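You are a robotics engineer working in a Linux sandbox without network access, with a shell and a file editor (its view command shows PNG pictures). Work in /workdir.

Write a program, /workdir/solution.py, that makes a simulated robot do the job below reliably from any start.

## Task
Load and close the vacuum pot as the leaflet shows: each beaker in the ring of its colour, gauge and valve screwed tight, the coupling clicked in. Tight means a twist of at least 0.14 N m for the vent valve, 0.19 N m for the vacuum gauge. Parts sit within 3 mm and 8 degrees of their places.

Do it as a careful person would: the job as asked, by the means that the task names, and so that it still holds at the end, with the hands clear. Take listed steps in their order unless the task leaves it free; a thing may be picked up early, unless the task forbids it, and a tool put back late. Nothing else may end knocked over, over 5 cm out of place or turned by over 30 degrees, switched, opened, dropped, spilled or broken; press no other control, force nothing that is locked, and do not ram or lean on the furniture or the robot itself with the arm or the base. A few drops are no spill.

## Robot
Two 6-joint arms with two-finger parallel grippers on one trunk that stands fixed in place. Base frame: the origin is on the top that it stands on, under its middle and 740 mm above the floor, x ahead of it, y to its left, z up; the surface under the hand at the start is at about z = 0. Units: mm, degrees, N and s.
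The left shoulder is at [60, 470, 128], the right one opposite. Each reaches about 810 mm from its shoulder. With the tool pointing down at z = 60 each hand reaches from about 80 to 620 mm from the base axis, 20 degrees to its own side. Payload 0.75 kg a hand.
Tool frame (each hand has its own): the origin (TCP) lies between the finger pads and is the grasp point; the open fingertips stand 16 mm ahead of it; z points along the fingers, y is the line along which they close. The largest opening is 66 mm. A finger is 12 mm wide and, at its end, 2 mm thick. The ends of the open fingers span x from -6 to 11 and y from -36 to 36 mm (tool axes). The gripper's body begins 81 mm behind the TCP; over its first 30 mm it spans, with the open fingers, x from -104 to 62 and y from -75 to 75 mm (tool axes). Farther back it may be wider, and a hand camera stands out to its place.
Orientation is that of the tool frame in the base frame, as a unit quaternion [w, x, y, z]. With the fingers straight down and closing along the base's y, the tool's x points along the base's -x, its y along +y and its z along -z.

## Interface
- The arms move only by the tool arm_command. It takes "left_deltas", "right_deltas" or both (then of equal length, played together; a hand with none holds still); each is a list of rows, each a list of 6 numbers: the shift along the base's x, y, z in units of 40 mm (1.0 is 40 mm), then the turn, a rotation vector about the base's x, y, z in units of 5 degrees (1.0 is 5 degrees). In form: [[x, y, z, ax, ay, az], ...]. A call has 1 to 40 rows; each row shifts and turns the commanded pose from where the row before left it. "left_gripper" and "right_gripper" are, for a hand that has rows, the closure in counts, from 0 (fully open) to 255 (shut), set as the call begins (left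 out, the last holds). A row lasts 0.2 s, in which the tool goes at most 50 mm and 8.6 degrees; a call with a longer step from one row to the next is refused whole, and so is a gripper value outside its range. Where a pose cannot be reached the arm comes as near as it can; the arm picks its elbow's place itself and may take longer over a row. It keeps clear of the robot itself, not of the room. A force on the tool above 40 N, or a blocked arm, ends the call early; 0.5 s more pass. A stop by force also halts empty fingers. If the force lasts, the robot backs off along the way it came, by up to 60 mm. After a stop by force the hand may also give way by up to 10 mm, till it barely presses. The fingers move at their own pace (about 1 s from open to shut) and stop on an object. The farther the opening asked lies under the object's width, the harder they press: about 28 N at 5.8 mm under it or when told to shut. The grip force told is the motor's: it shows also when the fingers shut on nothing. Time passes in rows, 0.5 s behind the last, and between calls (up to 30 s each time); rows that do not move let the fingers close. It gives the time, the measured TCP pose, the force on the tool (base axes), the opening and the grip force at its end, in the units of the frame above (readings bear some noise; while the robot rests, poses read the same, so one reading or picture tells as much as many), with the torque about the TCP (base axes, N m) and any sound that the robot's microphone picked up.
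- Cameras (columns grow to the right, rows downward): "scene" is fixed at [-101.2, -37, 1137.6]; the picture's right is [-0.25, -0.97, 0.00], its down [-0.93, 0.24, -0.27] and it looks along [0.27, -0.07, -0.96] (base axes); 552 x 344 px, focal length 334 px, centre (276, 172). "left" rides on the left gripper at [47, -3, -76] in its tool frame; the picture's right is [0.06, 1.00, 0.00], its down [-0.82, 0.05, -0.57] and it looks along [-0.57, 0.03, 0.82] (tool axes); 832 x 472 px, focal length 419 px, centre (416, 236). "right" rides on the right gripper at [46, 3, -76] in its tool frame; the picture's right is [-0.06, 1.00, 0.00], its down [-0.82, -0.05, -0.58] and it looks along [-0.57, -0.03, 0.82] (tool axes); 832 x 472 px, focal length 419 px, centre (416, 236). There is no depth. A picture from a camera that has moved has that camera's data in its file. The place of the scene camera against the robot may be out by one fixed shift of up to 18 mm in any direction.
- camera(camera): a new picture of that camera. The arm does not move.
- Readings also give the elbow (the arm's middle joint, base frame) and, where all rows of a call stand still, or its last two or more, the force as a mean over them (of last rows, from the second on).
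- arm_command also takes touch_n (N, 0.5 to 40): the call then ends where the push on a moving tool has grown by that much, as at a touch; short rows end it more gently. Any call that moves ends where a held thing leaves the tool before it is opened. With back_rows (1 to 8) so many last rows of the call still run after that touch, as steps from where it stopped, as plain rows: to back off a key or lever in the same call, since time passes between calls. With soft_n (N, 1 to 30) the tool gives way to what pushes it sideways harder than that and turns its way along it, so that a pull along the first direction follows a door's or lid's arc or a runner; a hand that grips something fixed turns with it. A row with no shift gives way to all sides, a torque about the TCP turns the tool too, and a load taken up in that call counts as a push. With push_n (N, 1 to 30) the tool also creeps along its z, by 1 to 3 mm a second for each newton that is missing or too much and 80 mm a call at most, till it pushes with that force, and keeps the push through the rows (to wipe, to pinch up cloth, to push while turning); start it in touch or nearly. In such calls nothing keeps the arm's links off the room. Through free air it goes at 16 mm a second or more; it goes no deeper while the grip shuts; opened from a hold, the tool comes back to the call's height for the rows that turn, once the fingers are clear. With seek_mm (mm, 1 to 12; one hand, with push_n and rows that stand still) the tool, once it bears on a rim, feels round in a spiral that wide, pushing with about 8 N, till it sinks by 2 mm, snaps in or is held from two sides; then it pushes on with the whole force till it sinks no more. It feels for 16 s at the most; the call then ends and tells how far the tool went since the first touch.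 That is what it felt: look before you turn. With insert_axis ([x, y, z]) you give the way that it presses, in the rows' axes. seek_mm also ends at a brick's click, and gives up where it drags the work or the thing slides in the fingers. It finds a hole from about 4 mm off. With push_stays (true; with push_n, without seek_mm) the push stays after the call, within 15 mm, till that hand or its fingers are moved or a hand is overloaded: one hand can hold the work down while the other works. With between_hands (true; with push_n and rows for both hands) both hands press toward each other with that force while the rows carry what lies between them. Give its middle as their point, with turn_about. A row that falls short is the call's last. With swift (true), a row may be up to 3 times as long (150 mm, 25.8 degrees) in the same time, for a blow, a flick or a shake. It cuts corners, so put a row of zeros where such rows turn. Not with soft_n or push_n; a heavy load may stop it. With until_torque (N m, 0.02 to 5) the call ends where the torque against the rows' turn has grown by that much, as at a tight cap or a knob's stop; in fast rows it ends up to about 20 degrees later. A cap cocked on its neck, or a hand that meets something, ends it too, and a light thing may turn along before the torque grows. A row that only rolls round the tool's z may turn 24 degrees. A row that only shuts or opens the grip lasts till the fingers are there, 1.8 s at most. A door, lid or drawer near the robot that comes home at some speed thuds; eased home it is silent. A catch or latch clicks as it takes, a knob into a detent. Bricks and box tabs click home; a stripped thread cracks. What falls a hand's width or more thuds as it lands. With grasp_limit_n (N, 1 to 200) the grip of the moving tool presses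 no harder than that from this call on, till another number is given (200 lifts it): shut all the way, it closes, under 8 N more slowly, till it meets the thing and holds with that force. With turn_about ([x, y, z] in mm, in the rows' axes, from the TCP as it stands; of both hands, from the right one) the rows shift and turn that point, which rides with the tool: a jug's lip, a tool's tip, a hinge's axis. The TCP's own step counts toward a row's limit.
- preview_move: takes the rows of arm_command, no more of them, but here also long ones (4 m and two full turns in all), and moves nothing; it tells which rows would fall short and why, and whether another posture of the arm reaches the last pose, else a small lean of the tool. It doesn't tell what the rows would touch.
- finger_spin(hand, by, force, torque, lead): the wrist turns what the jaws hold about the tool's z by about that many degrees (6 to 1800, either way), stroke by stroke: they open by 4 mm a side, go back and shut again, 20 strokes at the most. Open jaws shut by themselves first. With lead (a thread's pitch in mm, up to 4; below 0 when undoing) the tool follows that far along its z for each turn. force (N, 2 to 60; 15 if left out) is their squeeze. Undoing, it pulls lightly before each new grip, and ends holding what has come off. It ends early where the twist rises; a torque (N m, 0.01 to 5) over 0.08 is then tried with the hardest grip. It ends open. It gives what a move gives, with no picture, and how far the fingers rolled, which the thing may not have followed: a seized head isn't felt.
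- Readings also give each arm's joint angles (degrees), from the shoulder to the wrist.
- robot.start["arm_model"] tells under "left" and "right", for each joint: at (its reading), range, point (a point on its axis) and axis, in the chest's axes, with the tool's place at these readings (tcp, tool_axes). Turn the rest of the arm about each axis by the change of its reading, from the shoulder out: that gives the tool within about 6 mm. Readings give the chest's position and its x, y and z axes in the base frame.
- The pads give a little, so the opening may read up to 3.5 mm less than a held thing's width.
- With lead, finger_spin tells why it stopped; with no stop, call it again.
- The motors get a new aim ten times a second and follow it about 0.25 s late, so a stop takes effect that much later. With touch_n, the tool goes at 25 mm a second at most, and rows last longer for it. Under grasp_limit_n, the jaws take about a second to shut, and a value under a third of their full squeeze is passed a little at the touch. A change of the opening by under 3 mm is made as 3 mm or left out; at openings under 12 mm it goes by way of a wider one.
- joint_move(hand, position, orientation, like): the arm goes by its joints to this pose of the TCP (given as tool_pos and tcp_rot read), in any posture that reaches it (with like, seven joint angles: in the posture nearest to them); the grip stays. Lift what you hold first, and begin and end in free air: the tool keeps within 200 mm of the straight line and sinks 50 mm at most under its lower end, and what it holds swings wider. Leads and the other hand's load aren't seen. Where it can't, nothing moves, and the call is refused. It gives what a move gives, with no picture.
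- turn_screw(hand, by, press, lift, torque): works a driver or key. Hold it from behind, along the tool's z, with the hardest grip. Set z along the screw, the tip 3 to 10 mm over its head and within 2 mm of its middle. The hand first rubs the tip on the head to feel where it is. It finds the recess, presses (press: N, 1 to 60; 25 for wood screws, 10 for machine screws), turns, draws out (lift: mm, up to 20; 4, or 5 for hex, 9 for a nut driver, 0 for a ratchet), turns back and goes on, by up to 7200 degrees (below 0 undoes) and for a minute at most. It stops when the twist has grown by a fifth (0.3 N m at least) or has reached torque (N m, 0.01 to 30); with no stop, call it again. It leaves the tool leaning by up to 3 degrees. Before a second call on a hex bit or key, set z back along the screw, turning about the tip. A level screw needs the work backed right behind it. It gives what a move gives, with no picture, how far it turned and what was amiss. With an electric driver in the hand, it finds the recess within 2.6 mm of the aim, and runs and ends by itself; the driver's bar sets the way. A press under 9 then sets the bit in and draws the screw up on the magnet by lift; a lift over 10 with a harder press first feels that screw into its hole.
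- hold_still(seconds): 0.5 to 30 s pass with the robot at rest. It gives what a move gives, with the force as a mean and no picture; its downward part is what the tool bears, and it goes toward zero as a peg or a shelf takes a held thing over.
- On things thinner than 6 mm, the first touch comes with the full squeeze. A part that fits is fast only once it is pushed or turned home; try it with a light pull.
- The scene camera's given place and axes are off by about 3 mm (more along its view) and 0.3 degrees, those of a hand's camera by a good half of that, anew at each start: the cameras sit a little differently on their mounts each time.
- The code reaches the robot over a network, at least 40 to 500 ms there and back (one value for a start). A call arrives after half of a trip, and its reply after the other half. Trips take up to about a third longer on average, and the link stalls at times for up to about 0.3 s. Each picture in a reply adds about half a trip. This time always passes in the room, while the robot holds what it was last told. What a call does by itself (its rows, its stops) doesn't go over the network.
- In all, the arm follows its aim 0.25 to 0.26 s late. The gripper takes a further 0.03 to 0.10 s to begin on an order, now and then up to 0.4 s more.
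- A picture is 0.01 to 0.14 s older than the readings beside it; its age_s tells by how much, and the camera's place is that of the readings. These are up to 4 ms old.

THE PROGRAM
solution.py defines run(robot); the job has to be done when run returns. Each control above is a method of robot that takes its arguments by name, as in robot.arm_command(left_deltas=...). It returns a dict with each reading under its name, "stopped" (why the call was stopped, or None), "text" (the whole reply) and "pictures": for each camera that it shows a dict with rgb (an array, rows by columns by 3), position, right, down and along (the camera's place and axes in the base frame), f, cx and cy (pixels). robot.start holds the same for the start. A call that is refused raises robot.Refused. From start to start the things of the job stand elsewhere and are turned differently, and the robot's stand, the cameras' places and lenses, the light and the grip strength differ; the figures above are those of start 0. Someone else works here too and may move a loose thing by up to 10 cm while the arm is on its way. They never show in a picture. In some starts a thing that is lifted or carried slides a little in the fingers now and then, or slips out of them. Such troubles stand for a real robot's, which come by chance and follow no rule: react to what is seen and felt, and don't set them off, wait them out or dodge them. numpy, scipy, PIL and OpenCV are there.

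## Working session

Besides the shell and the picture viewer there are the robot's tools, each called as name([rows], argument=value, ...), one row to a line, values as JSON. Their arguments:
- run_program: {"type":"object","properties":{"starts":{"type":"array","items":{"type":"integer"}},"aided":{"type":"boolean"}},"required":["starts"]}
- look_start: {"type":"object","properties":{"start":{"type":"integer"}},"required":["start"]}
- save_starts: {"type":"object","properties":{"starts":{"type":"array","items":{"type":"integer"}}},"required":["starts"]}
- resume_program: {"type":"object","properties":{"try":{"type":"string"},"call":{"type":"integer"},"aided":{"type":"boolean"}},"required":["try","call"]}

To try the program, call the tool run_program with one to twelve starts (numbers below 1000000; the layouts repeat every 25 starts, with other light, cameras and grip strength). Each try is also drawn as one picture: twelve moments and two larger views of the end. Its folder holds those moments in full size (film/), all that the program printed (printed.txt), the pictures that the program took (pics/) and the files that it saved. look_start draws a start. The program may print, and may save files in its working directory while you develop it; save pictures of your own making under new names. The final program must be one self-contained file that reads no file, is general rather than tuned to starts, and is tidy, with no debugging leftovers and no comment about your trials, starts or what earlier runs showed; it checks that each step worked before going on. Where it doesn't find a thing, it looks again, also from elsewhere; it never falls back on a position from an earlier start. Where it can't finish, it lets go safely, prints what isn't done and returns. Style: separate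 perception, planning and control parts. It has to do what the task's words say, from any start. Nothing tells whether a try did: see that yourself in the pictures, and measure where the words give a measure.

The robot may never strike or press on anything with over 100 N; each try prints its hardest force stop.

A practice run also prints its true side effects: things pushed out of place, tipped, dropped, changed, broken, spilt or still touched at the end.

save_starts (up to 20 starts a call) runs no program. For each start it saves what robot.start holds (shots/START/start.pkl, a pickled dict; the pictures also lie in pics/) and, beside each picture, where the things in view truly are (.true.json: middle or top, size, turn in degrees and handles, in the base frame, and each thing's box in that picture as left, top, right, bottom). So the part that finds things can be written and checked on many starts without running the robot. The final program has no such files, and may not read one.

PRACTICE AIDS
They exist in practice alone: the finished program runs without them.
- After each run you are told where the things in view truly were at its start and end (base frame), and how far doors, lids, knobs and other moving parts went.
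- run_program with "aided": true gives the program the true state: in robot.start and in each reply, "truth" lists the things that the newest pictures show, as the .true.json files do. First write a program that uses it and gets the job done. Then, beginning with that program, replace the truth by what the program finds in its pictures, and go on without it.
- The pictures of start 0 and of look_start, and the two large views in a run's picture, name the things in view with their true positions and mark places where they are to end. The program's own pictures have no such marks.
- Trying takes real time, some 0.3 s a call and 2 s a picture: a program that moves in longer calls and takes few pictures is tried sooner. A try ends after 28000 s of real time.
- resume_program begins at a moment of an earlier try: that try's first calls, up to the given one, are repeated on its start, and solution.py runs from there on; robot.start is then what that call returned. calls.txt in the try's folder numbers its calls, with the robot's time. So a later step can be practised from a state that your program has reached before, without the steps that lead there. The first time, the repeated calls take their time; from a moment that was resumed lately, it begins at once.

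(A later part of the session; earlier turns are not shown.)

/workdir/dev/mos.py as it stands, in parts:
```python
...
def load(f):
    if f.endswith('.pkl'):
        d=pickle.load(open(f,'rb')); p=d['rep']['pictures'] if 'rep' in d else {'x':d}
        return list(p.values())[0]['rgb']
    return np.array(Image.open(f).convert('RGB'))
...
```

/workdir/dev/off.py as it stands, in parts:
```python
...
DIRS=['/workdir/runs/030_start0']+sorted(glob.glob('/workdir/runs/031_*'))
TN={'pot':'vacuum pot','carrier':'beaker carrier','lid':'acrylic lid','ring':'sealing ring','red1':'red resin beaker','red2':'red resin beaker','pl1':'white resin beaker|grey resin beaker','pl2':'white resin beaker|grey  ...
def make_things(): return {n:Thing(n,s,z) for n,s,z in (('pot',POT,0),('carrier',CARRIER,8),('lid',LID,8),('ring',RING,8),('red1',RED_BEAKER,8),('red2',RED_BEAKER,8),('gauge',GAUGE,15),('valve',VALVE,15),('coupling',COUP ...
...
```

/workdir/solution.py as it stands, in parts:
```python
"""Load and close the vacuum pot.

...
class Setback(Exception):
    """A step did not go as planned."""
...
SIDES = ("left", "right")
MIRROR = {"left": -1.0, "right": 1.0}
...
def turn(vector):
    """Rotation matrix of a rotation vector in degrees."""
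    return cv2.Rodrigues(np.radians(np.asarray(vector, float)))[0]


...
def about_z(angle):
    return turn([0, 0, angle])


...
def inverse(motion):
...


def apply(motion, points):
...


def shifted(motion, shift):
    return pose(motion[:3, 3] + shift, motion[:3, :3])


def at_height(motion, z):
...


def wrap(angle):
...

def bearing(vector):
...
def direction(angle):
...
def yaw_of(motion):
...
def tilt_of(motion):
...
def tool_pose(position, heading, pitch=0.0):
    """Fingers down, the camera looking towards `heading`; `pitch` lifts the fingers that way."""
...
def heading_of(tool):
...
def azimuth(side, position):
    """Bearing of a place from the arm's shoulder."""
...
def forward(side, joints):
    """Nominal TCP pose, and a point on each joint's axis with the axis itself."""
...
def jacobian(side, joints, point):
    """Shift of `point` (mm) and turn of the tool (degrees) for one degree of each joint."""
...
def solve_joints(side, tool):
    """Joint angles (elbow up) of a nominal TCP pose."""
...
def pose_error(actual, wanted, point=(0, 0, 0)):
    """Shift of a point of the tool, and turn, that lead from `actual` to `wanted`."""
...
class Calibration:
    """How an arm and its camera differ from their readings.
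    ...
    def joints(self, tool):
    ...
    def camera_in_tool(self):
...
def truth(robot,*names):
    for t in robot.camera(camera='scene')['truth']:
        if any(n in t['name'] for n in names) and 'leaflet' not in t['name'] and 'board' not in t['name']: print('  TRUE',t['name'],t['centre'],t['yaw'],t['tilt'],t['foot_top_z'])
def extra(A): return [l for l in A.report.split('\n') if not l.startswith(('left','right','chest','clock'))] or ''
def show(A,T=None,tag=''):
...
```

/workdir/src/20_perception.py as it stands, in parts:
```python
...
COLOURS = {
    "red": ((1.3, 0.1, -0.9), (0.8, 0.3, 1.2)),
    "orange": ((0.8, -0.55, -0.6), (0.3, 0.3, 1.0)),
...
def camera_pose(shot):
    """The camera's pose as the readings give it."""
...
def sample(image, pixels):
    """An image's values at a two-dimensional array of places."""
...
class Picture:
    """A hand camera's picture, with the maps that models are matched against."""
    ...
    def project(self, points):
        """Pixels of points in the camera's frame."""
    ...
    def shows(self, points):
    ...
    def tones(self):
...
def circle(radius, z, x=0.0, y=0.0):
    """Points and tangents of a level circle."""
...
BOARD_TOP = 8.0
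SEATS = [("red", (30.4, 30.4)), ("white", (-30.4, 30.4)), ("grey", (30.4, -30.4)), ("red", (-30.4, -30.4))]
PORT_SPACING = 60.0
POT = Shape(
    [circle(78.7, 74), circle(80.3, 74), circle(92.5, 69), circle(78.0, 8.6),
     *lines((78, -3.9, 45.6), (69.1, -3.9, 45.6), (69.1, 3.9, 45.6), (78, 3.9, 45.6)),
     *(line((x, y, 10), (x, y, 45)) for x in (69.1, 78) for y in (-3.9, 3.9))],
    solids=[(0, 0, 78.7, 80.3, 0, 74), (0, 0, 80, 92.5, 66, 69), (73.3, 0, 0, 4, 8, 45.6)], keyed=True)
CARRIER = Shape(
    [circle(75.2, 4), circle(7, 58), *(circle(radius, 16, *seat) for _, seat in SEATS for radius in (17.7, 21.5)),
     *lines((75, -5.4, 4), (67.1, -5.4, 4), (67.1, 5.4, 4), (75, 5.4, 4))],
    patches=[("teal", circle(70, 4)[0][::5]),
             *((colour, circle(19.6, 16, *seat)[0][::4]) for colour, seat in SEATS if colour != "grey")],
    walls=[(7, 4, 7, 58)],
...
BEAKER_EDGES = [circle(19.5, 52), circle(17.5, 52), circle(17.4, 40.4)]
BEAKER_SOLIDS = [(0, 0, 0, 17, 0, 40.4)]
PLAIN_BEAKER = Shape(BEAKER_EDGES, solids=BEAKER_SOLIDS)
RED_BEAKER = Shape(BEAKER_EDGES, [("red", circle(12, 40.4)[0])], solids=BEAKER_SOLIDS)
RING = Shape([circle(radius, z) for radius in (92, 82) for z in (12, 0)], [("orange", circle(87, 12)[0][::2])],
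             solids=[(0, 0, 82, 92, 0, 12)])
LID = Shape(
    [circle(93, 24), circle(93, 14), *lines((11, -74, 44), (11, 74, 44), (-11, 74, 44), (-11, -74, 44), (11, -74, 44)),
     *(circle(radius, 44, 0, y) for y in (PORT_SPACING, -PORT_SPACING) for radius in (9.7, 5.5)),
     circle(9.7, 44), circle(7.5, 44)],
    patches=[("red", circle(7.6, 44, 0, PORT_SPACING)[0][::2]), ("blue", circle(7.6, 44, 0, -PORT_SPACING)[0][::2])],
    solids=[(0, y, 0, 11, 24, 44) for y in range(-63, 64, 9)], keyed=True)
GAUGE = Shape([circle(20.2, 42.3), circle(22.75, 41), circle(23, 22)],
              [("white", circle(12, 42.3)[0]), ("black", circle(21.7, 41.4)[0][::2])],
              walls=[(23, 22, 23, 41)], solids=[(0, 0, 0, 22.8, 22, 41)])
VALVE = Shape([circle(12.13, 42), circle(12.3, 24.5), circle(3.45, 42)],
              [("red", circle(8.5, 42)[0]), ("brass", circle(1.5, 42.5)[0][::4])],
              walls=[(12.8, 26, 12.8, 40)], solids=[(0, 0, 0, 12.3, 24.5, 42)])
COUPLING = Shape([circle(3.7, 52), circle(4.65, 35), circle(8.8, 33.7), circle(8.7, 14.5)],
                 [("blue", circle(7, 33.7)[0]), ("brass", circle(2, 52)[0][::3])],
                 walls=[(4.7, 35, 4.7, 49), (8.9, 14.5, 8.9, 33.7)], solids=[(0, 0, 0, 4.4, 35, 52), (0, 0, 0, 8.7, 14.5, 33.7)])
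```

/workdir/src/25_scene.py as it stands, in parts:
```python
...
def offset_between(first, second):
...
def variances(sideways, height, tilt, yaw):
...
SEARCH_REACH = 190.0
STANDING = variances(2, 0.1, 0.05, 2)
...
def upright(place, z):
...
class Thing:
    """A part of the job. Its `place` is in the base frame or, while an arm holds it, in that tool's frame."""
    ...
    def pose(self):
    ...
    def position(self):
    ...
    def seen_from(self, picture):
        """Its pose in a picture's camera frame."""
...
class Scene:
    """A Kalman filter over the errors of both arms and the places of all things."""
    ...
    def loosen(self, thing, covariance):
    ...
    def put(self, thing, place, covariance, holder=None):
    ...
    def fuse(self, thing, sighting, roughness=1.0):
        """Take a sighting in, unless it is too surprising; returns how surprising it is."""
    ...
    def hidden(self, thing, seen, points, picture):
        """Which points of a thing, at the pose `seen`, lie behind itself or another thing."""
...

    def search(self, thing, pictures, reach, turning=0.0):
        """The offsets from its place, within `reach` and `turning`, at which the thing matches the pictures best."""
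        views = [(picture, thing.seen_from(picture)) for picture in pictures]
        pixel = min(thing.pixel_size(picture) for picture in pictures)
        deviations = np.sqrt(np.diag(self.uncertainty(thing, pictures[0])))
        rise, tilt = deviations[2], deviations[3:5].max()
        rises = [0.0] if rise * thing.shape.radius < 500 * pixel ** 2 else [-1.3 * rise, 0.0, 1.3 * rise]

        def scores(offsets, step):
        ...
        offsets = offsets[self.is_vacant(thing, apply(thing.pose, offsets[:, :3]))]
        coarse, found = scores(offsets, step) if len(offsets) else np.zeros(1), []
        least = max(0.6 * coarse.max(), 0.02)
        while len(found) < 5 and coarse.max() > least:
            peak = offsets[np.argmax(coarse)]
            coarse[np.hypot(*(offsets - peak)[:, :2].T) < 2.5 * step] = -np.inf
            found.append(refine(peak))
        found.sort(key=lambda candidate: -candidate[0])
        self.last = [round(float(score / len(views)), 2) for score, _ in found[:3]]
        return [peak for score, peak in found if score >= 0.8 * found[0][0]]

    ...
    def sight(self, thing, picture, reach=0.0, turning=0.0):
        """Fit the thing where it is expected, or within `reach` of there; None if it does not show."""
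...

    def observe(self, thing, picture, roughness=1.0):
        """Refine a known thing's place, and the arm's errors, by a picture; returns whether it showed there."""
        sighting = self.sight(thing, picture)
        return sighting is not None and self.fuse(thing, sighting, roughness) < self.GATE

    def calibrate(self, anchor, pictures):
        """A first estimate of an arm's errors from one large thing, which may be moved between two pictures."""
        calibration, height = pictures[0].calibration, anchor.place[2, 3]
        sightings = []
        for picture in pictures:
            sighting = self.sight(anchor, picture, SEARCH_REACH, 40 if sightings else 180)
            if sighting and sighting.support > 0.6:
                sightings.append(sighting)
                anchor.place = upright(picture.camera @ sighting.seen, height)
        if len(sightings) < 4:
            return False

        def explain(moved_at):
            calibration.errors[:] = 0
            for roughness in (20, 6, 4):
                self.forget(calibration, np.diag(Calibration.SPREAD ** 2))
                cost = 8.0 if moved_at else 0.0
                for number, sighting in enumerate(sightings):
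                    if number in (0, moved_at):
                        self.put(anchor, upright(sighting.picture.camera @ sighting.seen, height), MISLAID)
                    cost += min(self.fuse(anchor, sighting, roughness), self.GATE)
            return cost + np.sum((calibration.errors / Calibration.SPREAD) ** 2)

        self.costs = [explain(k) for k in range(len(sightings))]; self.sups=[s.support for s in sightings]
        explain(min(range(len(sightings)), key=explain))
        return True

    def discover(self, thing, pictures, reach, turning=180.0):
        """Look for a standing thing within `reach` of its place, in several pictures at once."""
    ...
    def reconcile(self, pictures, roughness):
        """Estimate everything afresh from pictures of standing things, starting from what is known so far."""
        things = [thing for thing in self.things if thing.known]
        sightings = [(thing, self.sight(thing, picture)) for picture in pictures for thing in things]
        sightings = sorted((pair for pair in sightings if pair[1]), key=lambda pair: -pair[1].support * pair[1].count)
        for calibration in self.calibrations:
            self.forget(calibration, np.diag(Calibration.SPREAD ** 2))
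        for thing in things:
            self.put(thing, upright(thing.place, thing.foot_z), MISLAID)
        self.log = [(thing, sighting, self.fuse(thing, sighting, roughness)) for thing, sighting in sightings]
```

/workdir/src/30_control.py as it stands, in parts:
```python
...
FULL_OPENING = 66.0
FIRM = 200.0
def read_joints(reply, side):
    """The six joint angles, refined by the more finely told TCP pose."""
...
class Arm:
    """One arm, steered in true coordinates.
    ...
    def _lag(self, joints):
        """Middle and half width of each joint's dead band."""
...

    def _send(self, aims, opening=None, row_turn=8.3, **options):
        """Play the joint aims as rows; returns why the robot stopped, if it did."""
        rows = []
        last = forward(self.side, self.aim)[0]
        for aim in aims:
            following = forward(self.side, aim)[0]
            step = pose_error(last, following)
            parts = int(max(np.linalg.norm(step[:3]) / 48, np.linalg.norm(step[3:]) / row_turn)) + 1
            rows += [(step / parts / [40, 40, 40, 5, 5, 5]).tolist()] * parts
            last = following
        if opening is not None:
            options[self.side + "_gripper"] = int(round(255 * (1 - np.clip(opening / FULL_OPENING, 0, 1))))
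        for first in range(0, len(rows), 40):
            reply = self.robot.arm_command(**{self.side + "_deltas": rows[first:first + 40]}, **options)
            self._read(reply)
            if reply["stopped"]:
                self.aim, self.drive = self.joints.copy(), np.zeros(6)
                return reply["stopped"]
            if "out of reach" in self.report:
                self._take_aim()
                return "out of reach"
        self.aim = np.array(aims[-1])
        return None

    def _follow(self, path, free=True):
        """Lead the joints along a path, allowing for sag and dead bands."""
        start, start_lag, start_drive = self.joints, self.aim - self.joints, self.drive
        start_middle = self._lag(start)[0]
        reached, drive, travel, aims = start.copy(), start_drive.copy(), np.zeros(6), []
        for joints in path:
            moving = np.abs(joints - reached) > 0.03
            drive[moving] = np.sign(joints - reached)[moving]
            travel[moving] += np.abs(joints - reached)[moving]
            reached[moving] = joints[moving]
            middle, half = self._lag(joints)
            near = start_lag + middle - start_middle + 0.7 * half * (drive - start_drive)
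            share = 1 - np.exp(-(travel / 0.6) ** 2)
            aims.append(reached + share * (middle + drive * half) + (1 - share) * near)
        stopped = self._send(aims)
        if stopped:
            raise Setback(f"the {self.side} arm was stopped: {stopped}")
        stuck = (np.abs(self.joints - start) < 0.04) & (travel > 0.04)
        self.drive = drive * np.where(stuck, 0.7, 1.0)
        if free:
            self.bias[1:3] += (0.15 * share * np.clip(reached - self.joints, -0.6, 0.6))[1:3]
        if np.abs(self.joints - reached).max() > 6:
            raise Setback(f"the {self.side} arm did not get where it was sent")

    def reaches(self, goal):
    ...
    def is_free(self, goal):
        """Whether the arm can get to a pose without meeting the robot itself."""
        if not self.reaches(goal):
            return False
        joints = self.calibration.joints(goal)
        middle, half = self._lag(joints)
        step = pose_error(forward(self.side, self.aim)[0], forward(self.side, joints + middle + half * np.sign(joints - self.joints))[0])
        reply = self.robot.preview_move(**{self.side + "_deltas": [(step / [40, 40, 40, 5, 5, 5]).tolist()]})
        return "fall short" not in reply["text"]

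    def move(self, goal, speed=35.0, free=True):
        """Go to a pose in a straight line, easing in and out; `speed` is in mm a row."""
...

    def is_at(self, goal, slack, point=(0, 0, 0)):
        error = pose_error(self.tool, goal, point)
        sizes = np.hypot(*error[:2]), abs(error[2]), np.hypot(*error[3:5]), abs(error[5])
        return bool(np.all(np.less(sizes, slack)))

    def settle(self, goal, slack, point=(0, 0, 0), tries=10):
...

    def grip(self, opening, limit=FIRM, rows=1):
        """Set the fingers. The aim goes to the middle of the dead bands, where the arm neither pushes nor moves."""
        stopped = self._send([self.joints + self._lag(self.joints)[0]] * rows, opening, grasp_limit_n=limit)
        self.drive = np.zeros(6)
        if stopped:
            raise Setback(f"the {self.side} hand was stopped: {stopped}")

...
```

```bash
cd /workdir; python - <<'E'
s=open('src/20_perception.py').read()
i=s.index('    "red": ((1.3'); j=s.index('}',i)
s=s[:i]+'''    "red": ((1.05, 0.04, -0.7), (0.7, 0.2, 1.1)),
    "orange": ((0.72, -0.44, -0.5), (0.22, 0.22, 0.8)),
    "blue": ((-0.4, 0.4, -0.7), (0.3, 0.24, 1.0)),
    "teal": ((-0.22, 0.0, -0.5), (0.16, 0.14, 0.7)),
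    "brass": ((0.27, -0.95, -0.7), (0.2, 0.45, 1.2)),
    "white": ((0.0, -0.02, 0.3), (0.14, 0.14, 0.35)),
    "black": ((0.03, -0.03, -1.2), (0.2, 0.2, 0.8)),
'''+s[j:]
s=s.replace('''BEAKER_SOLIDS = [''','''RESIN = np.vstack([circle(radius, 40.4)[0] for radius in (5, 10, 14)])
BEAKER_SOLIDS = [''')
open('src/20_perception.py','w').write(s)

s=open('src/25_scene.py').read()
s=s.replace('''        self.last = [round(float(score / len(views)), 2) for score, _ in found[:3]]
''','')
s=s.replace('''        self.costs = [explain(k) for k in range(len(sightings))]; self.sups=[s.support for s in sightings]
''','')
s=s.replace('''        self.log = [(thing, sighting, self.fuse(thing, sighting, roughness)) for thing, sighting in sightings]
''','''        for thing, sighting in sightings:
            self.fuse(thing, sighting, roughness)

    def resin_brightness(self, beaker, picture):
        """Log brightness of the resin in a beaker, leaving out glare; NaN where it does not show."""
        seen = beaker.seen_from(picture)
        shown = picture.shows(apply(seen, RESIN)) & ~self.hidden(beaker, seen, RESIN + [0, 0, 0.5], picture)
        if shown.mean() < 0.5:
            return np.nan
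        return np.percentile(sample(picture.tones(), picture.project(apply(seen, RESIN[shown]))[None])[0, :, 2], 30)
''')
s=s.replace('''    def observe(self, thing, picture, roughness=1.0):
        """Refine a known thing's place, and the arm's errors, by a picture; returns whether it showed there."""
        sighting = self.sight(thing, picture)
        return sighting is not None and self.fuse(thing, sighting, roughness) < self.GATE
''','''    def observe(self, thing, picture):
        """Refine a known thing's place, and the arm's errors, by a picture; returns whether it showed there."""
        sighting = self.sight(thing, picture)
        return sighting is not None and self.fuse(thing, sighting) < self.GATE

    def track(self, thing, pictures, drifts):
        """Observe a thing, allowing it ever more drift until it shows; returns whether it did."""
        for drift in drifts:
            self.loosen(thing, drift)
            if any([self.observe(thing, picture) for picture in pictures]):
                return True
        return False
''')
open('src/25_scene.py','w').write(s)

s=open('src/30_control.py').read()
i=s.index('    def grip(self')
s=s[:i]+'''    def relax(self, rows=1, **options):
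        """Put the aim in the middle of the dead bands, where the arm neither pushes nor creeps."""
        self._play([self.joints + self._lag(self.joints)[0]] * rows, **options)
        self.drive = np.zeros(6)

    def grip(self, opening, limit=FIRM):
        self.relax(1 if opening else 3, opening=opening, grasp_limit_n=limit)

    def sink(self, depth, lead):
        """Feel downwards by the shoulder alone, until the tool is `depth` lower or trails its aim by `lead`."""
        middle, half = self._lag(self.joints)
        aim, top = self.joints + middle + np.eye(6)[1] * 0.6 * half, self.tool[2, 3]
        mm_per_degree = -jacobian(self.side, self.joints, self.tool[:3, 3])[2, 1]
        trailing = -0.7 * half[1] * mm_per_degree
        while top - self.tool[2, 3] < depth and trailing < lead:
            before = self.tool[2, 3]
            aim = aim + np.eye(6)[1] * 1.3 / mm_per_degree
            self._play([aim])
            sunk = before - self.tool[2, 3]
            trailing = max(trailing + 1.3 - sunk, 0 if sunk > 0.6 else -np.inf)
        self.drive = np.eye(6)[1]

    def push_down(self, step):
        self._play([solve_joints(self.side, shifted(forward(self.side, self.aim)[0], [0, 0, -step]))])

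    def roll(self, angle, sink=0.0):
        """Roll the wrist clockwise, as seen from above, while the aim sinks by `sink`."""
        rows = int(abs(angle) / 22) + 1
        lowered = solve_joints(self.side, shifted(forward(self.side, self.aim)[0], [0, 0, -sink]))
        change = np.r_[(lowered - self.aim)[:5], angle * MIRROR[self.side]]
        self.drive[5] = np.sign(change[5])
        self._play([self.aim + change * (row + 1) / rows for row in range(rows)], row_turn=23.5)
'''
s=s.replace('''    def _send(self, aims, opening=None, row_turn=8.3, **options):
        """Play the joint aims as rows; returns why the robot stopped, if it did."""''','''    def _play(self, aims, opening=None, row_turn=8.3, **options):
        """Play the joint aims as rows."""''')
s=s.replace('''                return reply["stopped"]
''','''                raise Setback(f"the {self.side} arm was stopped: {reply['stopped']}")
''')
s=s.replace('''                return "out of reach"
        self.aim = np.array(aims[-1])
        return None
''','''                raise Setback(f"the {self.side} arm fell short of its aim")
        self.aim = np.array(aims[-1])
''')
s=s.replace('''        stopped = self._send(aims)
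        if stopped:
            raise Setback(f"the {self.side} arm was stopped: {stopped}")
''','''        self._play(aims)
''')
s=s.replace('''    def is_at(self''','''    def travel(self, goal, height, speed=35.0):
        """Rise to `height`, or as near to it as the arm reaches, cross over and come down to a pose."""
        if np.linalg.norm((goal - self.tool)[:2, 3]) > 15 or abs(wrap(heading_of(goal) - heading_of(self.tool))) > 20:
            for end in (self.tool, goal):
                if end[2, 3] < height - 5:
                    via = at_height(end, height)
                    inward = -2 * direction(azimuth(self.side, via[:3, 3]))
                    self.move(next(filter(self.reaches, (shifted(via, inward * n) for n in range(25))), via), speed)
        self.move(goal, speed)

    def is_at(self''')
open('src/30_control.py','w').write(s)
E
cat > src/40_plan.py <<'E'


# --------------------------------------------------------------------------------------
# Planning: views, grasps and seats
# --------------------------------------------------------------------------------------

TRAVEL_HEIGHT = 195.0

# Views that cover the right arm's half of the table: target, heading, pitch, distance. The left arm's are mirrored.
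SURVEY = [((150, -280, 10), -90, 0, 300), ((170, -280, 10), -40, 15, 280), ((150, -260, 10), 0, -10, 330),
          ((150, -240, 10), 60, -20, 330), ((190, -20, 40), 70, -10, 290), ((190, -20, 40), 120, -5, 260),
          ((120, -240, 10), 135, 0, 300), ((120, -260, 10), 190, -10, 320)]


def view_pose(arm, target, heading, pitch, distance):
    """The tool pose at which the camera looks at a target from a distance."""
    tool = tool_pose([0, 0, 0], heading, pitch)
    camera = tool @ arm.calibration.camera_in_tool()
    return shifted(tool, target - apply(camera, [0, 0, distance]))


def survey_poses(arm, turned=0.0):
    sign = MIRROR[arm.side]
    views = (view_pose(arm, np.multiply(target, [1, sign, 1]), sign * (heading + turned), pitch, distance)
             for target, heading, pitch, distance in SURVEY)
    return list(filter(arm.reaches, views))


def poses_showing(arm, position, count):
    """Those survey poses, in their order, that have a position nearest to the middle of the picture."""
    def off_centre(tool):
        seen = apply(inverse(tool @ arm.calibration.camera_in_tool()), position)
        return np.arctan2(np.hypot(seen[0] / 1.5, seen[1]), seen[2])

    poses = survey_poses(arm)
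    return [poses[index] for index in sorted(np.argsort([off_centre(tool) for tool in poses])[:count])]


def rest_pose(side):
    return tool_pose([230, -330 * MIRROR[side], 250], 30 * MIRROR[side])


def watch_pose(side, pot):
    """From where a free hand looks on, clear of the other hand at work over the pot."""
    return tool_pose(pot.position + [-15, -220 * MIRROR[side], 145], 86 * MIRROR[side], 30)


def finger_room(tool, opening, neighbours):
    """How near the open fingers come to other things."""
    fingers = apply(tool, [[0, sign * (opening / 2 + 6), 0] for sign in (1, -1)])[:, :2]
    return min((np.linalg.norm(fingers - other.position[:2], axis=1).min() - other.shape.radius
                for other in neighbours), default=np.inf)


class Part:
    """A thing, how it is gripped and where the leaflet wants it: at `seat` in the frame of the thing `base`.

    The TCP grips `grip_height` over the part's foot, where the part is `width` wide. On its way down to
    the seat the part is lined up at each of the `stages`, which are heights over the seat.
    """

    grip_height = width = opening = 0.0
    release_opening = None
    grip_force = FIRM
    weight = 0.0
    stages = ()
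    watched = False
    slack = (0.8, 2.0, 1.0, 8.0)
    tolerance = 2.8
    unsteady = variances(0.8, 0.5, 1.2, 2.0)

    def __init__(self, thing, base, seat):
        self.thing, self.base, self.seat = thing, base, pose(seat)
        self.placed = False

    def target(self, lift=0.0):
        return shifted(self.base.pose @ self.seat, [0, 0, lift])

    def misplacement(self):
        """How far the part is from its seat, in mm, and in degrees of tilt or, if that matters, of turn."""
        offset = offset_between(self.target(), self.thing.pose)
        return np.linalg.norm(offset[:3]), np.linalg.norm(offset[3:] * [1, 1, self.thing.shape.keyed])

    def grip_point(self):
        return apply(self.thing.pose, [0, 0, self.grip_height])

    def grasps(self, side, neighbours):
        """Tool poses for gripping the part, the best first."""
        middle = azimuth(side, self.thing.position)
        tools = [tool_pose(self.grip_point(), middle + turned * MIRROR[side]) for turned in (0, -20, 20, -40, 40, -60, 60, -80, 80)]
        return sorted(tools, key=lambda tool: -min(finger_room(tool, self.opening, neighbours), 15))

    def headings(self, side):
        """Headings for the hand that puts a round part down, the best first."""
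        return [azimuth(side, self.target()[:3, 3])]

    def holding_pose(self, arm, place, heading):
        """The tool pose that has the held part at `place`; a round part is turned to give the tool a heading."""
        tool = place @ inverse(self.thing.place)
        if self.thing.shape.keyed:
            return tool
        return place @ pose([0, 0, 0], about_z(heading - heading_of(tool))) @ inverse(self.thing.place)


class Carrier(Part):
    grip_height, width, opening, weight = 46.0, 13.0, 40.0, 0.1
    stages = (80.0, 44.0)
    watched = True
    slack = (0.6, 2.0, 0.8, 0.5)

    def grasps(self, side, neighbours):
        """The post is gripped so that the hand looks away from its shoulder once the notch is at the rib."""
        heading = azimuth(side, self.base.position) + yaw_of(self.thing.pose) - yaw_of(self.target())
        return [tool_pose(self.grip_point(), heading + turned * MIRROR[side]) for turned in (20, 0, 45, -45, 90, -90)]


class Beaker(Part):
    grip_height, width, opening, release_opening, grip_force, weight = 48.0, 35.0, 54.0, 48.0, 15.0, 0.05
    stages = (72.0, 19.0)

    def headings(self, side):
        """The fingers close across the line to the carrier's post, where they have most room."""
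        outward = bearing(self.target()[:3, 3] - self.base.position)
        return sorted((outward, outward + 180), key=lambda heading: abs(wrap(heading - super(Beaker, self).headings(side)[0])))


class Ring(Part):
    grip_height, width, opening, release_opening, weight = 21.0, 8.8, 30.0, 20.0, 0.06
    stages = (30.0, 11.0)
    watched = True
    slack = (0.7, 2.0, 0.7, 8.0)
    unsteady = variances(4.0, 1.0, 1.5, 0.1)

    def grasps(self, side, neighbours):
        """By its wall, on the side away from the robot."""
        return [tool_pose(self.grip_point() + 87 * direction((heading - 90) * MIRROR[side]), heading * MIRROR[side])
                for heading in (90, 60, 30, 0)]

    def headings(self, side):
        return [heading * MIRROR[side] for heading in (90, 60, 30, 0)]


class Lid(Part):
    grip_height, width, opening, weight = 44.0, 21.9, 44.0, 0.4
    stages = (30.0, 17.0)
    watched = True
    slack = (0.7, 2.0, 0.7, 1.0)

    def grasps(self, side, neighbours):
        return [tool_pose(self.grip_point(), yaw_of(self.thing.pose) + 90 * MIRROR[side])]


class Fitting(Part):
    """It goes into a port of the lid, `depth` deep when home."""

    depth = 0.0
    slack = (0.35, 1.2, 0.8, 8.0)
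    unsteady = variances(0.6, 0.3, 0.8, 0.1)

    def __init__(self, thing, lid, port):
        super().__init__(thing, lid, [0, port, LID.height - self.depth])
        self.stages = (self.depth + 5.0,)

    def insertion(self):
        """How deep its foot is in the port."""
        return self.target(self.depth)[2, 3] - self.thing.position[2]


class Threaded(Fitting):
    """It is screwed in by TURN degrees, in strokes that make use of the wrist's range."""

    PITCH, TURN, STROKE = 1.5, 1440.0, 300.0
    depth = 10.0
    running_force = tight = 0.0

    def headings(self, side):
        return [super().headings(side)[0] + self.STROKE / 2]


class Gauge(Threaded):
    grip_height, width, opening, release_opening, weight = 37.0, 44.7, 66.0, 57.0, 0.08
    running_force, tight = 6.0, 0.19


class Valve(Threaded):
    grip_height, width, opening, release_opening, weight = 38.0, 24.5, 44.0, 36.0, 0.04
    running_force, tight = 11.0, 0.14


class Coupling(Fitting):
    grip_height, width, opening, weight = 32.5, 16.5, 32.0, 0.03
    depth = 14.0

    def grasps(self, side, neighbours):
        """Close to the shoulder the hand has to lean outwards and grip with the near edge of its pads."""
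        outward = azimuth(side, self.thing.position)
        return [tool_pose(self.grip_point() + offset * direction(outward), outward - 10 * MIRROR[side], -15)
                for offset in (4, 5.5, 7, 8.5)]

    def headings(self, side):
        return [super().headings(side)[0] + turned * MIRROR[side] for turned in (10, -10)]
E
cat > src/50_job.py <<'E'


# --------------------------------------------------------------------------------------
# The job
# --------------------------------------------------------------------------------------

class Job:
    """The leaflet's steps, each one checked by eye and done again if need be."""

    ATTEMPTS = 8
    STANDING_DRIFTS = (variances(0.3, 0.05, 0.02, 0.2), variances(3, 0.3, 0.1, 3))
    HELD_DRIFTS = (variances(0.2, 0.2, 0.2, 0.3), variances(3, 3, 4, 4))

    def __init__(self, robot):
        self.robot = robot
        self.arms = {}
        for side in SIDES:
            tool = forward(side, read_joints(robot.start, side))[0]
            self.arms[side] = Arm(robot, Calibration(side, inverse(tool) @ camera_pose(robot.start["pictures"][side])))
        self.pot = Thing("pot", POT, 0.0)
        self.carrier = Thing("carrier", CARRIER, BOARD_TOP)
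        self.lid = Thing("lid", LID, BOARD_TOP)
        self.ring = Thing("sealing ring", RING, BOARD_TOP)
        self.beakers = [Thing(f"{colour} beaker", RED_BEAKER if colour == "red" else PLAIN_BEAKER, BOARD_TOP)
                        for colour, _ in SEATS]
        self.parts = [Carrier(self.carrier, self.pot, [0, 0, 8.3]),
                      *(Beaker(beaker, self.carrier, [*seat, 4.0]) for beaker, (_, seat) in zip(self.beakers, SEATS)),
                      Ring(self.ring, self.pot, [0, 0, 69.0]),
                      Lid(self.lid, self.pot, [0, 0, 68.0]),
                      Gauge(Thing("vacuum gauge", GAUGE, BOARD_TOP + 7), self.lid, 0.0),
                      Valve(Thing("vent valve", VALVE, BOARD_TOP + 7), self.lid, PORT_SPACING),
                      Coupling(Thing("hose coupling", COUPLING, BOARD_TOP + 3), self.lid, -PORT_SPACING)]
        self.scene = Scene([arm.calibration for arm in self.arms.values()],
                           [self.pot] + [part.thing for part in self.parts])
        self.homes = {}

    # Looking

    def snap(self, arm):
        return Picture(self.robot.camera(camera=arm.side)["pictures"][arm.side], arm.calibration, arm.opening)

    def tour(self, arm, poses):
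        """Pictures from each of the poses."""
        pictures = []
        for tool in poses:
            arm.travel(tool, TRAVEL_HEIGHT - 40, 45)
            arm.relax()
            pictures.append(self.snap(arm))
        return pictures

    def rest(self, arm):
        if not arm.is_at(rest_pose(arm.side), (20, 20, 10, 10)):
            arm.travel(rest_pose(arm.side), TRAVEL_HEIGHT, 45)

    def other(self, arm):
        return self.arms["left" if arm.side == "right" else "right"]

    def survey(self):
        """Calibrate each arm on a large thing and find all things; looks round again while something is missing."""
        pictures = {side: [] for side in SIDES}
        anchors = {"left": self.carrier, "right": self.ring}
        calibrated = set()
        for turned in (0, 15, -15):
            for side, arm in self.arms.items():
                pictures[side] = self.tour(arm, survey_poses(arm, turned))
                self.rest(arm)
                if side not in calibrated:
                    anchors[side].place = pose([150, -250 * MIRROR[side], BOARD_TOP])
                    if self.scene.calibrate(anchors[side], pictures[side]):
                        calibrated.add(side)
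                        self.scene.discover(anchors[side], pictures[side][-4:], 5)
            if len(calibrated) == len(SIDES):
                self.discover_all(pictures)
                for roughness in (3, 1):
                    self.scene.reconcile(pictures["left"] + pictures["right"], roughness)
                if all(thing.known for thing in self.scene.things) and self.tell_white_from_grey(pictures["right"] + pictures["left"]):
                    return
        raise Setback("not found: " + ", ".join(thing.name for thing in self.scene.things if not thing.known))

    def discover_all(self, pictures):
        """Search each half of the table, first for the things with most to show."""
        for thing in sorted(self.scene.things, key=lambda thing: thing.shape is PLAIN_BEAKER):
            for side in SIDES if thing is self.lid else SIDES[::-1]:
                if not thing.known:
                    middle = [150, 0 if thing is self.pot else -250 * MIRROR[side], thing.foot_z]
                    self.scene.put(thing, pose(middle), STANDING)
                    thing.known = self.scene.discover(thing, pictures[side], SEARCH_REACH)

    def tell_white_from_grey(self, pictures):
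        white, grey = (beaker for beaker in self.beakers if beaker.shape is PLAIN_BEAKER)
        gaps = np.array([self.scene.resin_brightness(white, picture) - self.scene.resin_brightness(grey, picture)
                         for picture in pictures])
        gaps = gaps[np.isfinite(gaps)]
        if len(gaps) and np.median(gaps) < 0:
            places = white.place, grey.place
            self.scene.put(white, places[1], STANDING)
            self.scene.put(grey, places[0], STANDING)
        return len(gaps) > 0

    def riders(self, base):
        """The things that have been put in or on `base`."""
        direct = [part.thing for part in self.parts if part.placed and part.base is base]
        return direct + [thing for rider in direct for thing in self.riders(rider)]

    def find_again(self, thing):
        """Look from several sides for a thing that is no longer where it was."""
        before, riders = thing.pose, self.riders(thing)
        arm = self.arms["left" if thing.position[1] > 0 else "right"]
        if any(other.holder is arm for other in self.scene.things):
            arm = self.other(arm)
        self.rest(self.other(arm))
        arm.grip(FULL_OPENING)
        for count, reach in ((3, 115), (len(SURVEY), SEARCH_REACH)):
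            pictures = self.tour(arm, poses_showing(arm, thing.position, count))
            self.scene.put(thing, upright(before, before[2, 3]), variances(2, 4, 0.05, 2))
            thing.known = self.scene.discover(thing, pictures, reach)
            if thing.known:
                self.scene.track(thing, pictures, [variances(0, 4, 0, 0)])
                for rider in riders:
                    self.scene.put(rider, thing.pose @ inverse(before) @ rider.pose, STANDING)
                return
        raise Setback(f"the {thing.name} is nowhere to be seen")

    def look(self, arms, *things):
        """Bring the places of the things up to date; it is a setback if one of them does not show."""
        for arm in arms:
            if arm.drive.any():
                arm.relax()
        pictures = [self.snap(arm) for arm in arms]
        for thing in things:
            if not self.scene.track(thing, pictures, self.HELD_DRIFTS if thing.holder else self.STANDING_DRIFTS):
                thing.known = thing.holder is not None
                raise Setback(f"the {thing.name} is not where it was")
        return pictures

    # Handling

    def arm_for(self, part):
        return part.thing.holder or self.arms["left" if self.homes[part][1, 3] > 0 else "right"]

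    def grasp_for(self, part, arm):
        """The best grasp that the arm can take, as a pose against the part's position."""
        neighbours = [thing for thing in self.scene.things
                      if thing.known and thing is not part.thing and thing.shape.radius < 30]
        for tool in part.grasps(arm.side, neighbours):
            if arm.is_free(tool):
                return shifted(tool, -part.thing.position)
        raise Setback(f"the {part.thing.name} is out of reach")

    def pick(self, part, arm):
        """Come down on a part, looking all the way, grip it and lift it."""
        thing = part.thing
        arm.grip(FULL_OPENING)
        above = part.grasps(arm.side, [])[0]
        arm.travel(shifted(above, [0, 0, 100]), TRAVEL_HEIGHT)
        self.look([arm], thing)
        grasp = self.grasp_for(part, arm)
        arm.move(shifted(grasp, thing.position + [0, 0, 45]))
        arm.grip(part.opening)
        self.look([arm], thing)
        arm.settle(shifted(grasp, thing.position + [0, 0, 45]), (1.5, 4, 1, 2))
        arm.move(shifted(grasp, thing.position), 15)
        self.look([arm], thing)
        arm.settle(shifted(grasp, thing.position), (0.7, 1.0, 0.8, 2), tries=6)
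        self.take(part, arm, part.grip_force)
        arm.load = part.weight
        self.look([arm], thing)
        arm.move(shifted(arm.tool, [0, 0, 30]), 8)

    def take(self, part, arm, force):
        arm.grip(0, force)
        if abs(arm.opening - part.width) > 3.5:
            opening = arm.opening
            arm.grip(part.opening)
            raise Setback(f"the fingers stopped at {opening} mm, which is not the {part.thing.name}")
        self.scene.put(part.thing, inverse(arm.tool) @ part.thing.pose, part.unsteady, arm)

    def let_go(self, part, arm, spread):
        thing = part.thing
        place = thing.pose
        arm.load = 0.0
        self.scene.put(thing, place, spread)
        arm.grip(part.release_opening or part.opening)

    def line_up(self, part, arms, lift, heading, offset=(0, 0, 0)):
        """Hold the part `lift` over its seat, as the cameras see it."""
        arm, thing = arms[0], part.thing

        def goal():
            return part.holding_pose(arm, shifted(part.target(lift), offset), heading)

        arm.travel(goal(), self.carrying_height(part, arm), 25)
        for _ in range(6):
            self.look(arms, thing, part.base)
            if arm.is_at(goal(), np.multiply(part.slack, 1.4), thing.place[:3, 3]):
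                return
            arm.settle(goal(), part.slack, thing.place[:3, 3])

    def carrying_height(self, part, arm):
        """The TCP's height at which the held part clears what stands in and on the pot."""
        top = max(thing.position[2] + thing.shape.height for thing in [self.pot] + self.riders(self.pot))
        return top + 22 + (arm.tool[2, 3] - part.thing.position[2])

    def heading_for(self, part, arm):
        for heading in part.headings(arm.side):
            if arm.reaches(part.holding_pose(arm, part.target(part.stages[0]), heading)):
                return heading
        raise Setback(f"the place for the {part.thing.name} is out of reach")

    def set_down(self, part, arms):
        """Lower a part onto its seat and let it go there."""
        arm, thing = arms[0], part.thing
        heading = self.heading_for(part, arm)
        for lift in part.stages:
            self.line_up(part, arms, lift, heading)
        arm.move(part.holding_pose(arm, part.target(4), heading), 6, free=False)
        self.look(arms, thing)
        if part.misplacement()[0] < 8:
            arm.settle(part.holding_pose(arm, part.target(4), heading), np.multiply(part.slack, 1.5), thing.place[:3, 3], 4)
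            arm.sink(thing.position[2] - part.target()[2, 3] + 0.5, 2.5)
        distance, angle = part.misplacement()
        if distance > part.tolerance + 0.7 or angle > 4:
            raise Setback(f"the {thing.name} is caught {distance:.1f} mm and {angle:.1f} degrees from its seat")
        self.let_go(part, arm, variances(1.0, 1.5, 0.8, 1.0))

    def insert(self, part, arm):
        """Bring a fitting's foot into its port, feeling round the place that the camera shows."""
        heading = self.heading_for(part, arm)
        offsets = [np.zeros(3)] * 2 + [radius * direction(angle) for radius in (0.9, 1.7) for angle in (0, 180, 60, 240, 120, 300)]
        for offset in offsets:
            self.line_up(part, [arm], part.stages[0], heading, offset)
            arm.sink(4.5 - part.insertion(), 3.0)
            if part.insertion() > 2.0:
                self.look([arm], part.thing)
                if part.insertion() > 2.0:
                    return
        raise Setback(f"the {part.thing.name} does not enter its port")

    def screw_in(self, part, arm):
        """Run a fitting in with a light grip, which spares the lid, and tighten it with a firm one."""
        thing = part.thing
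        for stroke in range(12):
            last = part.turned + part.STROKE > part.TURN - 60
            if thing.holder is None:
                self.regrip(part, arm)
            self.take(part, arm, FIRM if last else part.running_force)
            arm.move(shifted(arm.tool, [0, 0, -3]), free=False)
            if last:
                part.fastened = self.tighten(part, arm)
            else:
                arm.roll(part.STROKE, part.PITCH * part.STROKE / 360)
                part.turned += part.STROKE
            self.let_go(part, arm, variances(0.7, 1.0, 0.5, 0.1))
            if part.fastened:
                return
            arm.roll(-(arm.joints[5] * MIRROR[arm.side] + part.STROKE / 2))
        raise Setback(f"the {thing.name} does not come tight")

    def regrip(self, part, arm):
        """Bring the open fingers round a fitting that stands in its port."""
        self.look([arm], part.thing)
        point = part.target(part.grip_height + part.PITCH * max(part.TURN - part.turned, 0) / 360)[:3, 3]
        point[:2] = part.grip_point()[:2]
        goal = tool_pose(point, part.headings(arm.side)[0])
        arm.travel(goal, TRAVEL_HEIGHT)
        arm.settle(goal, (0.6, 1.5, 0.8, 8))

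    def tighten(self, part, arm):
        """Turn on in small steps until the twist has grown well over what counts as tight."""
        free = max(part.TURN - part.turned - 60, 0)
        if free:
            arm.roll(free, part.PITCH * free / 360)
        part.turned += free
        twists = []
        while arm.joints[5] * MIRROR[arm.side] < part.STROKE / 2 + 10:
            grown = np.mean(twists[-2:]) - min(np.mean(twists[:3]), 0.1) if len(twists) > 3 else 0.0
            if grown > 1.55 * part.tight:
                return True
            step = 2.0 if grown > 0.4 * part.tight else 4.0
            arm.roll(step, part.PITCH * step / 360)
            part.turned += step
            twists.append(arm.twist)
        return False

    def click_in(self, part, arm):
        for _ in range(18):
            arm.push_down(2.0)
            if "snap" in arm.report:
                part.fastened = True
                self.let_go(part, arm, variances(0.7, 1.0, 0.5, 0.1))
                return
            if arm.force[2] > 36:
                break
        raise Setback(f"the {part.thing.name} does not click in")

    def inspect(self, part, arms):
        """Draw back and see whether the part sits where it should."""
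        arm, thing = arms[0], part.thing
        arm.move(shifted(arm.tool, [0, 0, 35]), 12)
        arm.grip(FULL_OPENING)
        self.look(arms, thing, part.base)
        distance, angle = part.misplacement()
        if distance > part.tolerance or angle > 5:
            raise Setback(f"the {thing.name} is {distance:.1f} mm and {angle:.1f} degrees from its seat")
        self.scene.put(thing, upright(thing.pose, part.target()[2, 3]), variances(0.5, 0.4, 0.15, 0.4))
        part.placed = True

    # The steps

    def attempt(self, part):
        for thing in (part.base, part.thing):
            if not thing.known:
                self.find_again(thing)
        self.homes.setdefault(part, part.thing.pose)
        arm = self.arm_for(part)
        arms = [arm, self.other(arm)] if part.watched else [arm]
        if part.watched:
            arms[1].grip(FULL_OPENING)
            arms[1].travel(watch_pose(arms[1].side, self.pot), TRAVEL_HEIGHT)
        else:
            self.rest(self.other(arm))
        if not part.started:
            if part.thing.holder is None:
                self.pick(part, arm)
            if isinstance(part, Fitting):
                self.insert(part, arm)
            else:
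                self.set_down(part, arms)
        if isinstance(part, Threaded) and not part.fastened:
            self.screw_in(part, arm)
        if isinstance(part, Coupling) and not part.fastened:
            self.click_in(part, arm)
        self.inspect(part, arms)

    def recover(self, part):
        """After a setback: notice what has left the fingers and get the hand clear."""
        arm = self.arm_for(part)
        if part.thing.holder and arm.opening < part.width - 3.5:
            self.let_go(part, arm, STANDING)
            part.thing.known = False
        arm.move(shifted(arm.tool, [0, 0, 15]), 8)

    def fit(self, part):
        for _ in range(self.ATTEMPTS):
            try:
                return self.attempt(part)
            except Setback as setback:
                print(f"Setback: {setback}.")
                self.recover(part)
        raise Setback(f"the {part.thing.name} could not be fitted")

    def run(self):
        self.survey()
        for part in self.parts:
            self.fit(part)
        for arm in self.arms.values():
            self.rest(arm)
E
python - <<'E'
s=open('/workdir/src/40_plan.py').read()
s=s.replace('''        self.placed = False

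''','''        self.placed = self.fastened = False
        self.turned = 0.0

    @property
    def started(self):
        """Whether it is too far in to be taken out again."""
        return self.fastened or self.turned > 0

''',1)
open('/workdir/src/40_plan.py','w').write(s)
E
cat > dev/wrap.py <<'E'


# ---- development wrapper ----
import pickle,time,base64,traceback,zlib
np.set_printoptions(suppress=True,linewidth=220,precision=1)
TN={'pot':'vacuum pot','carrier':'beaker carrier','lid':'acrylic lid','sealing ring':'sealing ring','red beaker':'red resin beaker','white beaker':'white resin beaker','grey beaker':'grey resin beaker','vacuum gauge':'vacuum gauge','vent valve':'vent valve','hose coupling':'hose coupling'}
class Rec:
    def __init__(s,robot):
        s.r=robot; s.start=robot.start; s.Refused=robot.Refused; s.clock=0; s.n=0; s.truth=[]; s.f=open('trace.txt','w'); s.g=open('log.pk','wb'); s.t0=time.time()
    def say(s,*a): print('%d %.0f'%(s.n,s.clock),*a,file=s.f,flush=True)
    def __getattr__(s,n):
        def f(**k):
            rep=getattr(s.r,n)(**k); s.n+=1; s.clock=rep.get('clock',s.clock)
            if n=='camera': s.truth=rep.get('truth') or []; s.shot=rep['pictures'][k['camera']]
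            x=[l for l in rep.get('text','').split('\n') if not l.startswith(('left','right','chest','clock')) and l]
            if n!='camera' and n!='preview_move' and (x or rep.get('stopped')): s.say('   reply',n,x,rep.get('stopped'))
            return rep
        return f
def state_of(job):
    return dict(cal={s:(a.calibration.mount,a.calibration.errors.copy(),a.bias.copy(),a.load,a.joints.copy(),a.opening,a.aim.copy()) for s,a in job.arms.items()},cov=job.scene.covariance.astype(np.float32),
      things=[(t.place,t.holder.side if t.holder else None,t.known) for t in job.scene.things],parts=[(p.placed,p.fastened,p.turned,job.homes.get(p)) for p in job.parts])
def restore(job,st):
    for s,a in job.arms.items(): a.calibration.mount,a.calibration.errors,a.bias,a.load=st['cal'][s][:4]
    job.scene.covariance=st['cov'].astype(float)
    for t,(p,h,k) in zip(job.scene.things,st['things']): t.place,t.holder,t.known=p,job.arms[h] if h else None,k
    for p,(a,b,c,h) in zip(job.parts,st['parts']):
        p.placed,p.fastened,p.turned=a,b,c
        if h is not None: job.homes[p]=h
def instrument(R):
    def true(t):
        c=[x for x in R.truth if x['name']==TN[t.name]]
        if not c: return ''
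        c=min(c,key=lambda x:np.hypot(*(np.array(x['centre'][:2])-t.position[:2])))
        m=apply(t.pose,[0,0,(c['foot_top_z'][1]-c['foot_top_z'][0])/2])
        return 'TRUE-est %s y%.0f t%d z%d'%(np.array(c['centre'])-m,wrap(c['yaw']+90-yaw_of(t.pose)) if t.shape.keyed else 0,c['tilt'],c['foot_top_z'][0])
    def hook(cls,name,after=None,before=None):
        old=getattr(cls,name)
        def new(self,*a,**k):
            if before: before(self,*a,**k)
            r=old(self,*a,**k)
            if after: after(self,r,*a,**k)
            return r
        setattr(cls,name,new)
    def observe(S,t,p):
        si=S.sight(t,p); su=S.fuse(t,si) if si else -1
        R.say('  obs',t.name,'H' if t.holder else '',p.calibration.side[0],'#%d'%p.n,'sup %.2f n%d s%.0f'%(si.support,si.count,su) if si else 'NONE',t.position,'tilt %.1f'%tilt_of(t.pose),true(t))
        return si is not None and su<S.GATE
    Scene.observe=observe
    def snapped(job,p,arm):
        p.n=R.n; sh=dict(R.shot); sh['rgb']=cv2.imencode('.png',np.asarray(sh['rgb'],np.uint8),[cv2.IMWRITE_PNG_COMPRESSION,1])[1]
        pickle.dump((R.n,arm.side,sh,R.truth,state_of(job)),R.g); R.g.flush()
    hook(Job,'snap',snapped)
    def st(A): return '%s %s h%.0f f%s tw%.2f w%.1f'%(A.side[0],A.tool[:3,3],heading_of(A.tool),A.force.round(),A.twist,A.opening)
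    hook(Arm,'move',lambda A,r,g,*a,**k:R.say(' move',st(A),'e',-pose_error(A.tool,g)[:3]))
    hook(Arm,'settle',lambda A,r,g,s,point=(0,0,0),*a,**k:R.say(' settle',st(A),'e',-pose_error(A.tool,g,point)))
    for n in ('sink','roll','push_down','grip'): hook(Arm,n,lambda A,r,*a,n=n,**k:R.say(' '+n,np.round(a,1),st(A)))
    for n in ('pick','set_down','insert','screw_in','click_in','inspect','recover','line_up'):
        hook(Job,n,before=lambda J,p,*a,n=n,**k:R.say(n.upper(),p.thing.name,'real %.0f'%(time.time()-R.t0),a[1:] if n=='line_up' else ''))
    hook(Job,'find_again',before=lambda J,t:R.say('FIND',t.name),after=lambda J,r,t:R.say('FOUND',t.name,t.position,true(t)))
    def save(J,p,tag='fit'): pickle.dump(state_of(J),open('state_%d.pkl'%R.n,'wb')); R.say('CHECKPOINT',R.n,tag,p.thing.name)
    hook(Job,'fit',before=save)
    for n in ('insert','set_down'): hook(Job,n,before=lambda J,p,*a,n=n:save(J,p,n))
    hook(Job,'inspect',lambda J,r,p,a:R.say('PLACED',p.thing.name,'%.1f %.1f'%p.misplacement()))
    hook(Job,'survey',lambda J,r:[R.say('  found',t.name,t.position,'%.1f'%yaw_of(t.pose)) for t in J.scene.things])
    old=Setback.__init__
    def init(e,m): old(e,m); R.say('SETBACK',m)
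    Setback.__init__=init
def run(robot):
    R=Rec(robot); instrument(R)
    try:
        if RESUME:
            st=pickle.loads(zlib.decompress(base64.b64decode(RESUME))); R.n=st['n']
            robot.start['pictures']={s:dict(position=[0,0,0],right=[1,0,0],down=[0,1,0],along=[0,0,1]) for s in SIDES}
            job=Job(R); restore(job,st); job.survey=lambda:None
            fit=job.fit; job.fit=lambda p:None if p.placed or (STOP and job.parts.index(p)>=STOP) else fit(p)
        else: job=Job(R)
        job.run()
    except Exception:
        R.say(traceback.format_exc()); print(traceback.format_exc()[-300:])
    R.say('END real %.0f cpu %.0f'%(time.time()-R.t0,time.process_time()))
E
cat > dev/build.py <<'E'
import sys,glob,pickle,zlib,base64
src=''.join(open(f).read() for f in sorted(glob.glob('/workdir/src/*.py')))
if sys.argv[1]=='dev':
    res=None; stop=0
    if len(sys.argv)>2:
        st=pickle.load(open(glob.glob('/workdir/runs/%s*/state_%s.pkl'%(sys.argv[2],sys.argv[3]))[0],'rb')); st['n']=int(sys.argv[3]); res=base64.b64encode(zlib.compress(pickle.dumps(st))).decode()
        stop=int(sys.argv[4]) if len(sys.argv)>4 else 0
    src+=open('/workdir/dev/wrap.py').read()+'RESUME=%r\nSTOP=%d\n'%(res,stop)
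compile(src,'s','exec'); open('/workdir/solution.py','w').write(src)
E
python dev/build.py dev
```

```text
(no output)
```

run_program(starts=[113], aided=true)

```text
start 113: the program ran to its end; ended at 845 s after 573 calls; force stops 0; side effects: none; picture: runs/034_start113/film.png
truly, at the start (base frame, mm): vacuum pot middle [202.0, -32.0, 37.0], turned -88.0 degrees; beaker carrier middle [70.0, 166.0, 37.0], turned -88.0 degrees; red resin beaker middle [236.0, -311.0, 34.0], turned -90.0 degrees; red resin beaker middle [236.0, -239.0, 34.0], turned -90.0 degrees; grey resin beaker middle [164.0, -239.0, 34.0], turned -90.0 degrees; white resin beaker middle [164.0, -311.0, 34.0], turned -90.0 degrees; sealing ring middle [200.0, -275.0, 14.0], turned -90.0 degrees; acrylic lid middle [203.0, 289.0, 30.0], turned -88.0 degrees; vacuum gauge middle [35.0, -265.0, 36.0], turned -90.0 degrees; vent valve middle [35.0, -190.0, 36.0], turned -90.0 degrees; hose coupling middle [35.0, -340.0, 37.0], turned -90.0 degrees; vacuum pot leaflet middle [439.0, -7.0, 133.0], turned -87.0 degrees; vacuum lid board middle [145.0, 237.0, 4.0], turned -88.0 degrees; beaker board middle [150.0, -275.0, 13.0], turned -90.0 degrees
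truly, at the end (base frame, mm): vacuum pot middle [202.0, -32.0, 37.0], turned -88.0 degrees; beaker carrier middle [202.0, -34.0, 37.0], turned -88.0 degrees; red resin beaker middle [173.0, -65.0, 38.0], turned -84.0 degrees; red resin beaker middle [231.0, -1.0, 38.0], turned -101.0 degrees; grey resin beaker middle [234.0, -63.0, 38.0], turned -17.0 degrees; white resin beaker middle [170.0, -5.0, 38.0], turned -7.0 degrees; sealing ring middle [200.0, -275.0, 14.0], turned -90.0 degrees; acrylic lid middle [203.0, 289.0, 30.0], turned -88.0 degrees; vacuum gauge middle [35.0, -265.0, 36.0], turned -90.0 degrees; vent valve middle [35.0, -190.0, 36.0], turned -90.0 degrees; hose coupling middle [35.0, -340.0, 37.0], turned -90.0 degrees; vacuum lid board middle [145.0, 237.0, 4.0], turned -88.0 degrees; beaker board middle [150.0, -275.0, 13.0], turned -90.0 degrees; vacuum pot leaflet middle [439.0, -7.0, 133.0], turned -87.0 degrees
Setback: the red beaker is not where it was.
Setback: the carrier is not where it was.
Setback: the sealing ring is not where it was.
Setback: the sealing ring is not where it was.
Setback: the sealing ring is not where it was.
Setback: the sealing ring is not where it was.
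Setback: the sealing ring is not where it was.
Setback: the sealing ring is not where it was.
Setback: the sealing ring is not where it was.
Setback: the sealing ring is not where it was.
File "solution.py", line 1522, in run
    self.fit(part)
    ~~~~~~~~^^^^^^
  File "solution.py", line 1564, in new
    r=old(self,*a,**k)
  File "solution.py", line 1517, in fit
    raise Setback(f"the {part.thing.name} could not be fitted")
<run_path>.Setback: the sealing ring could not be fitted
```

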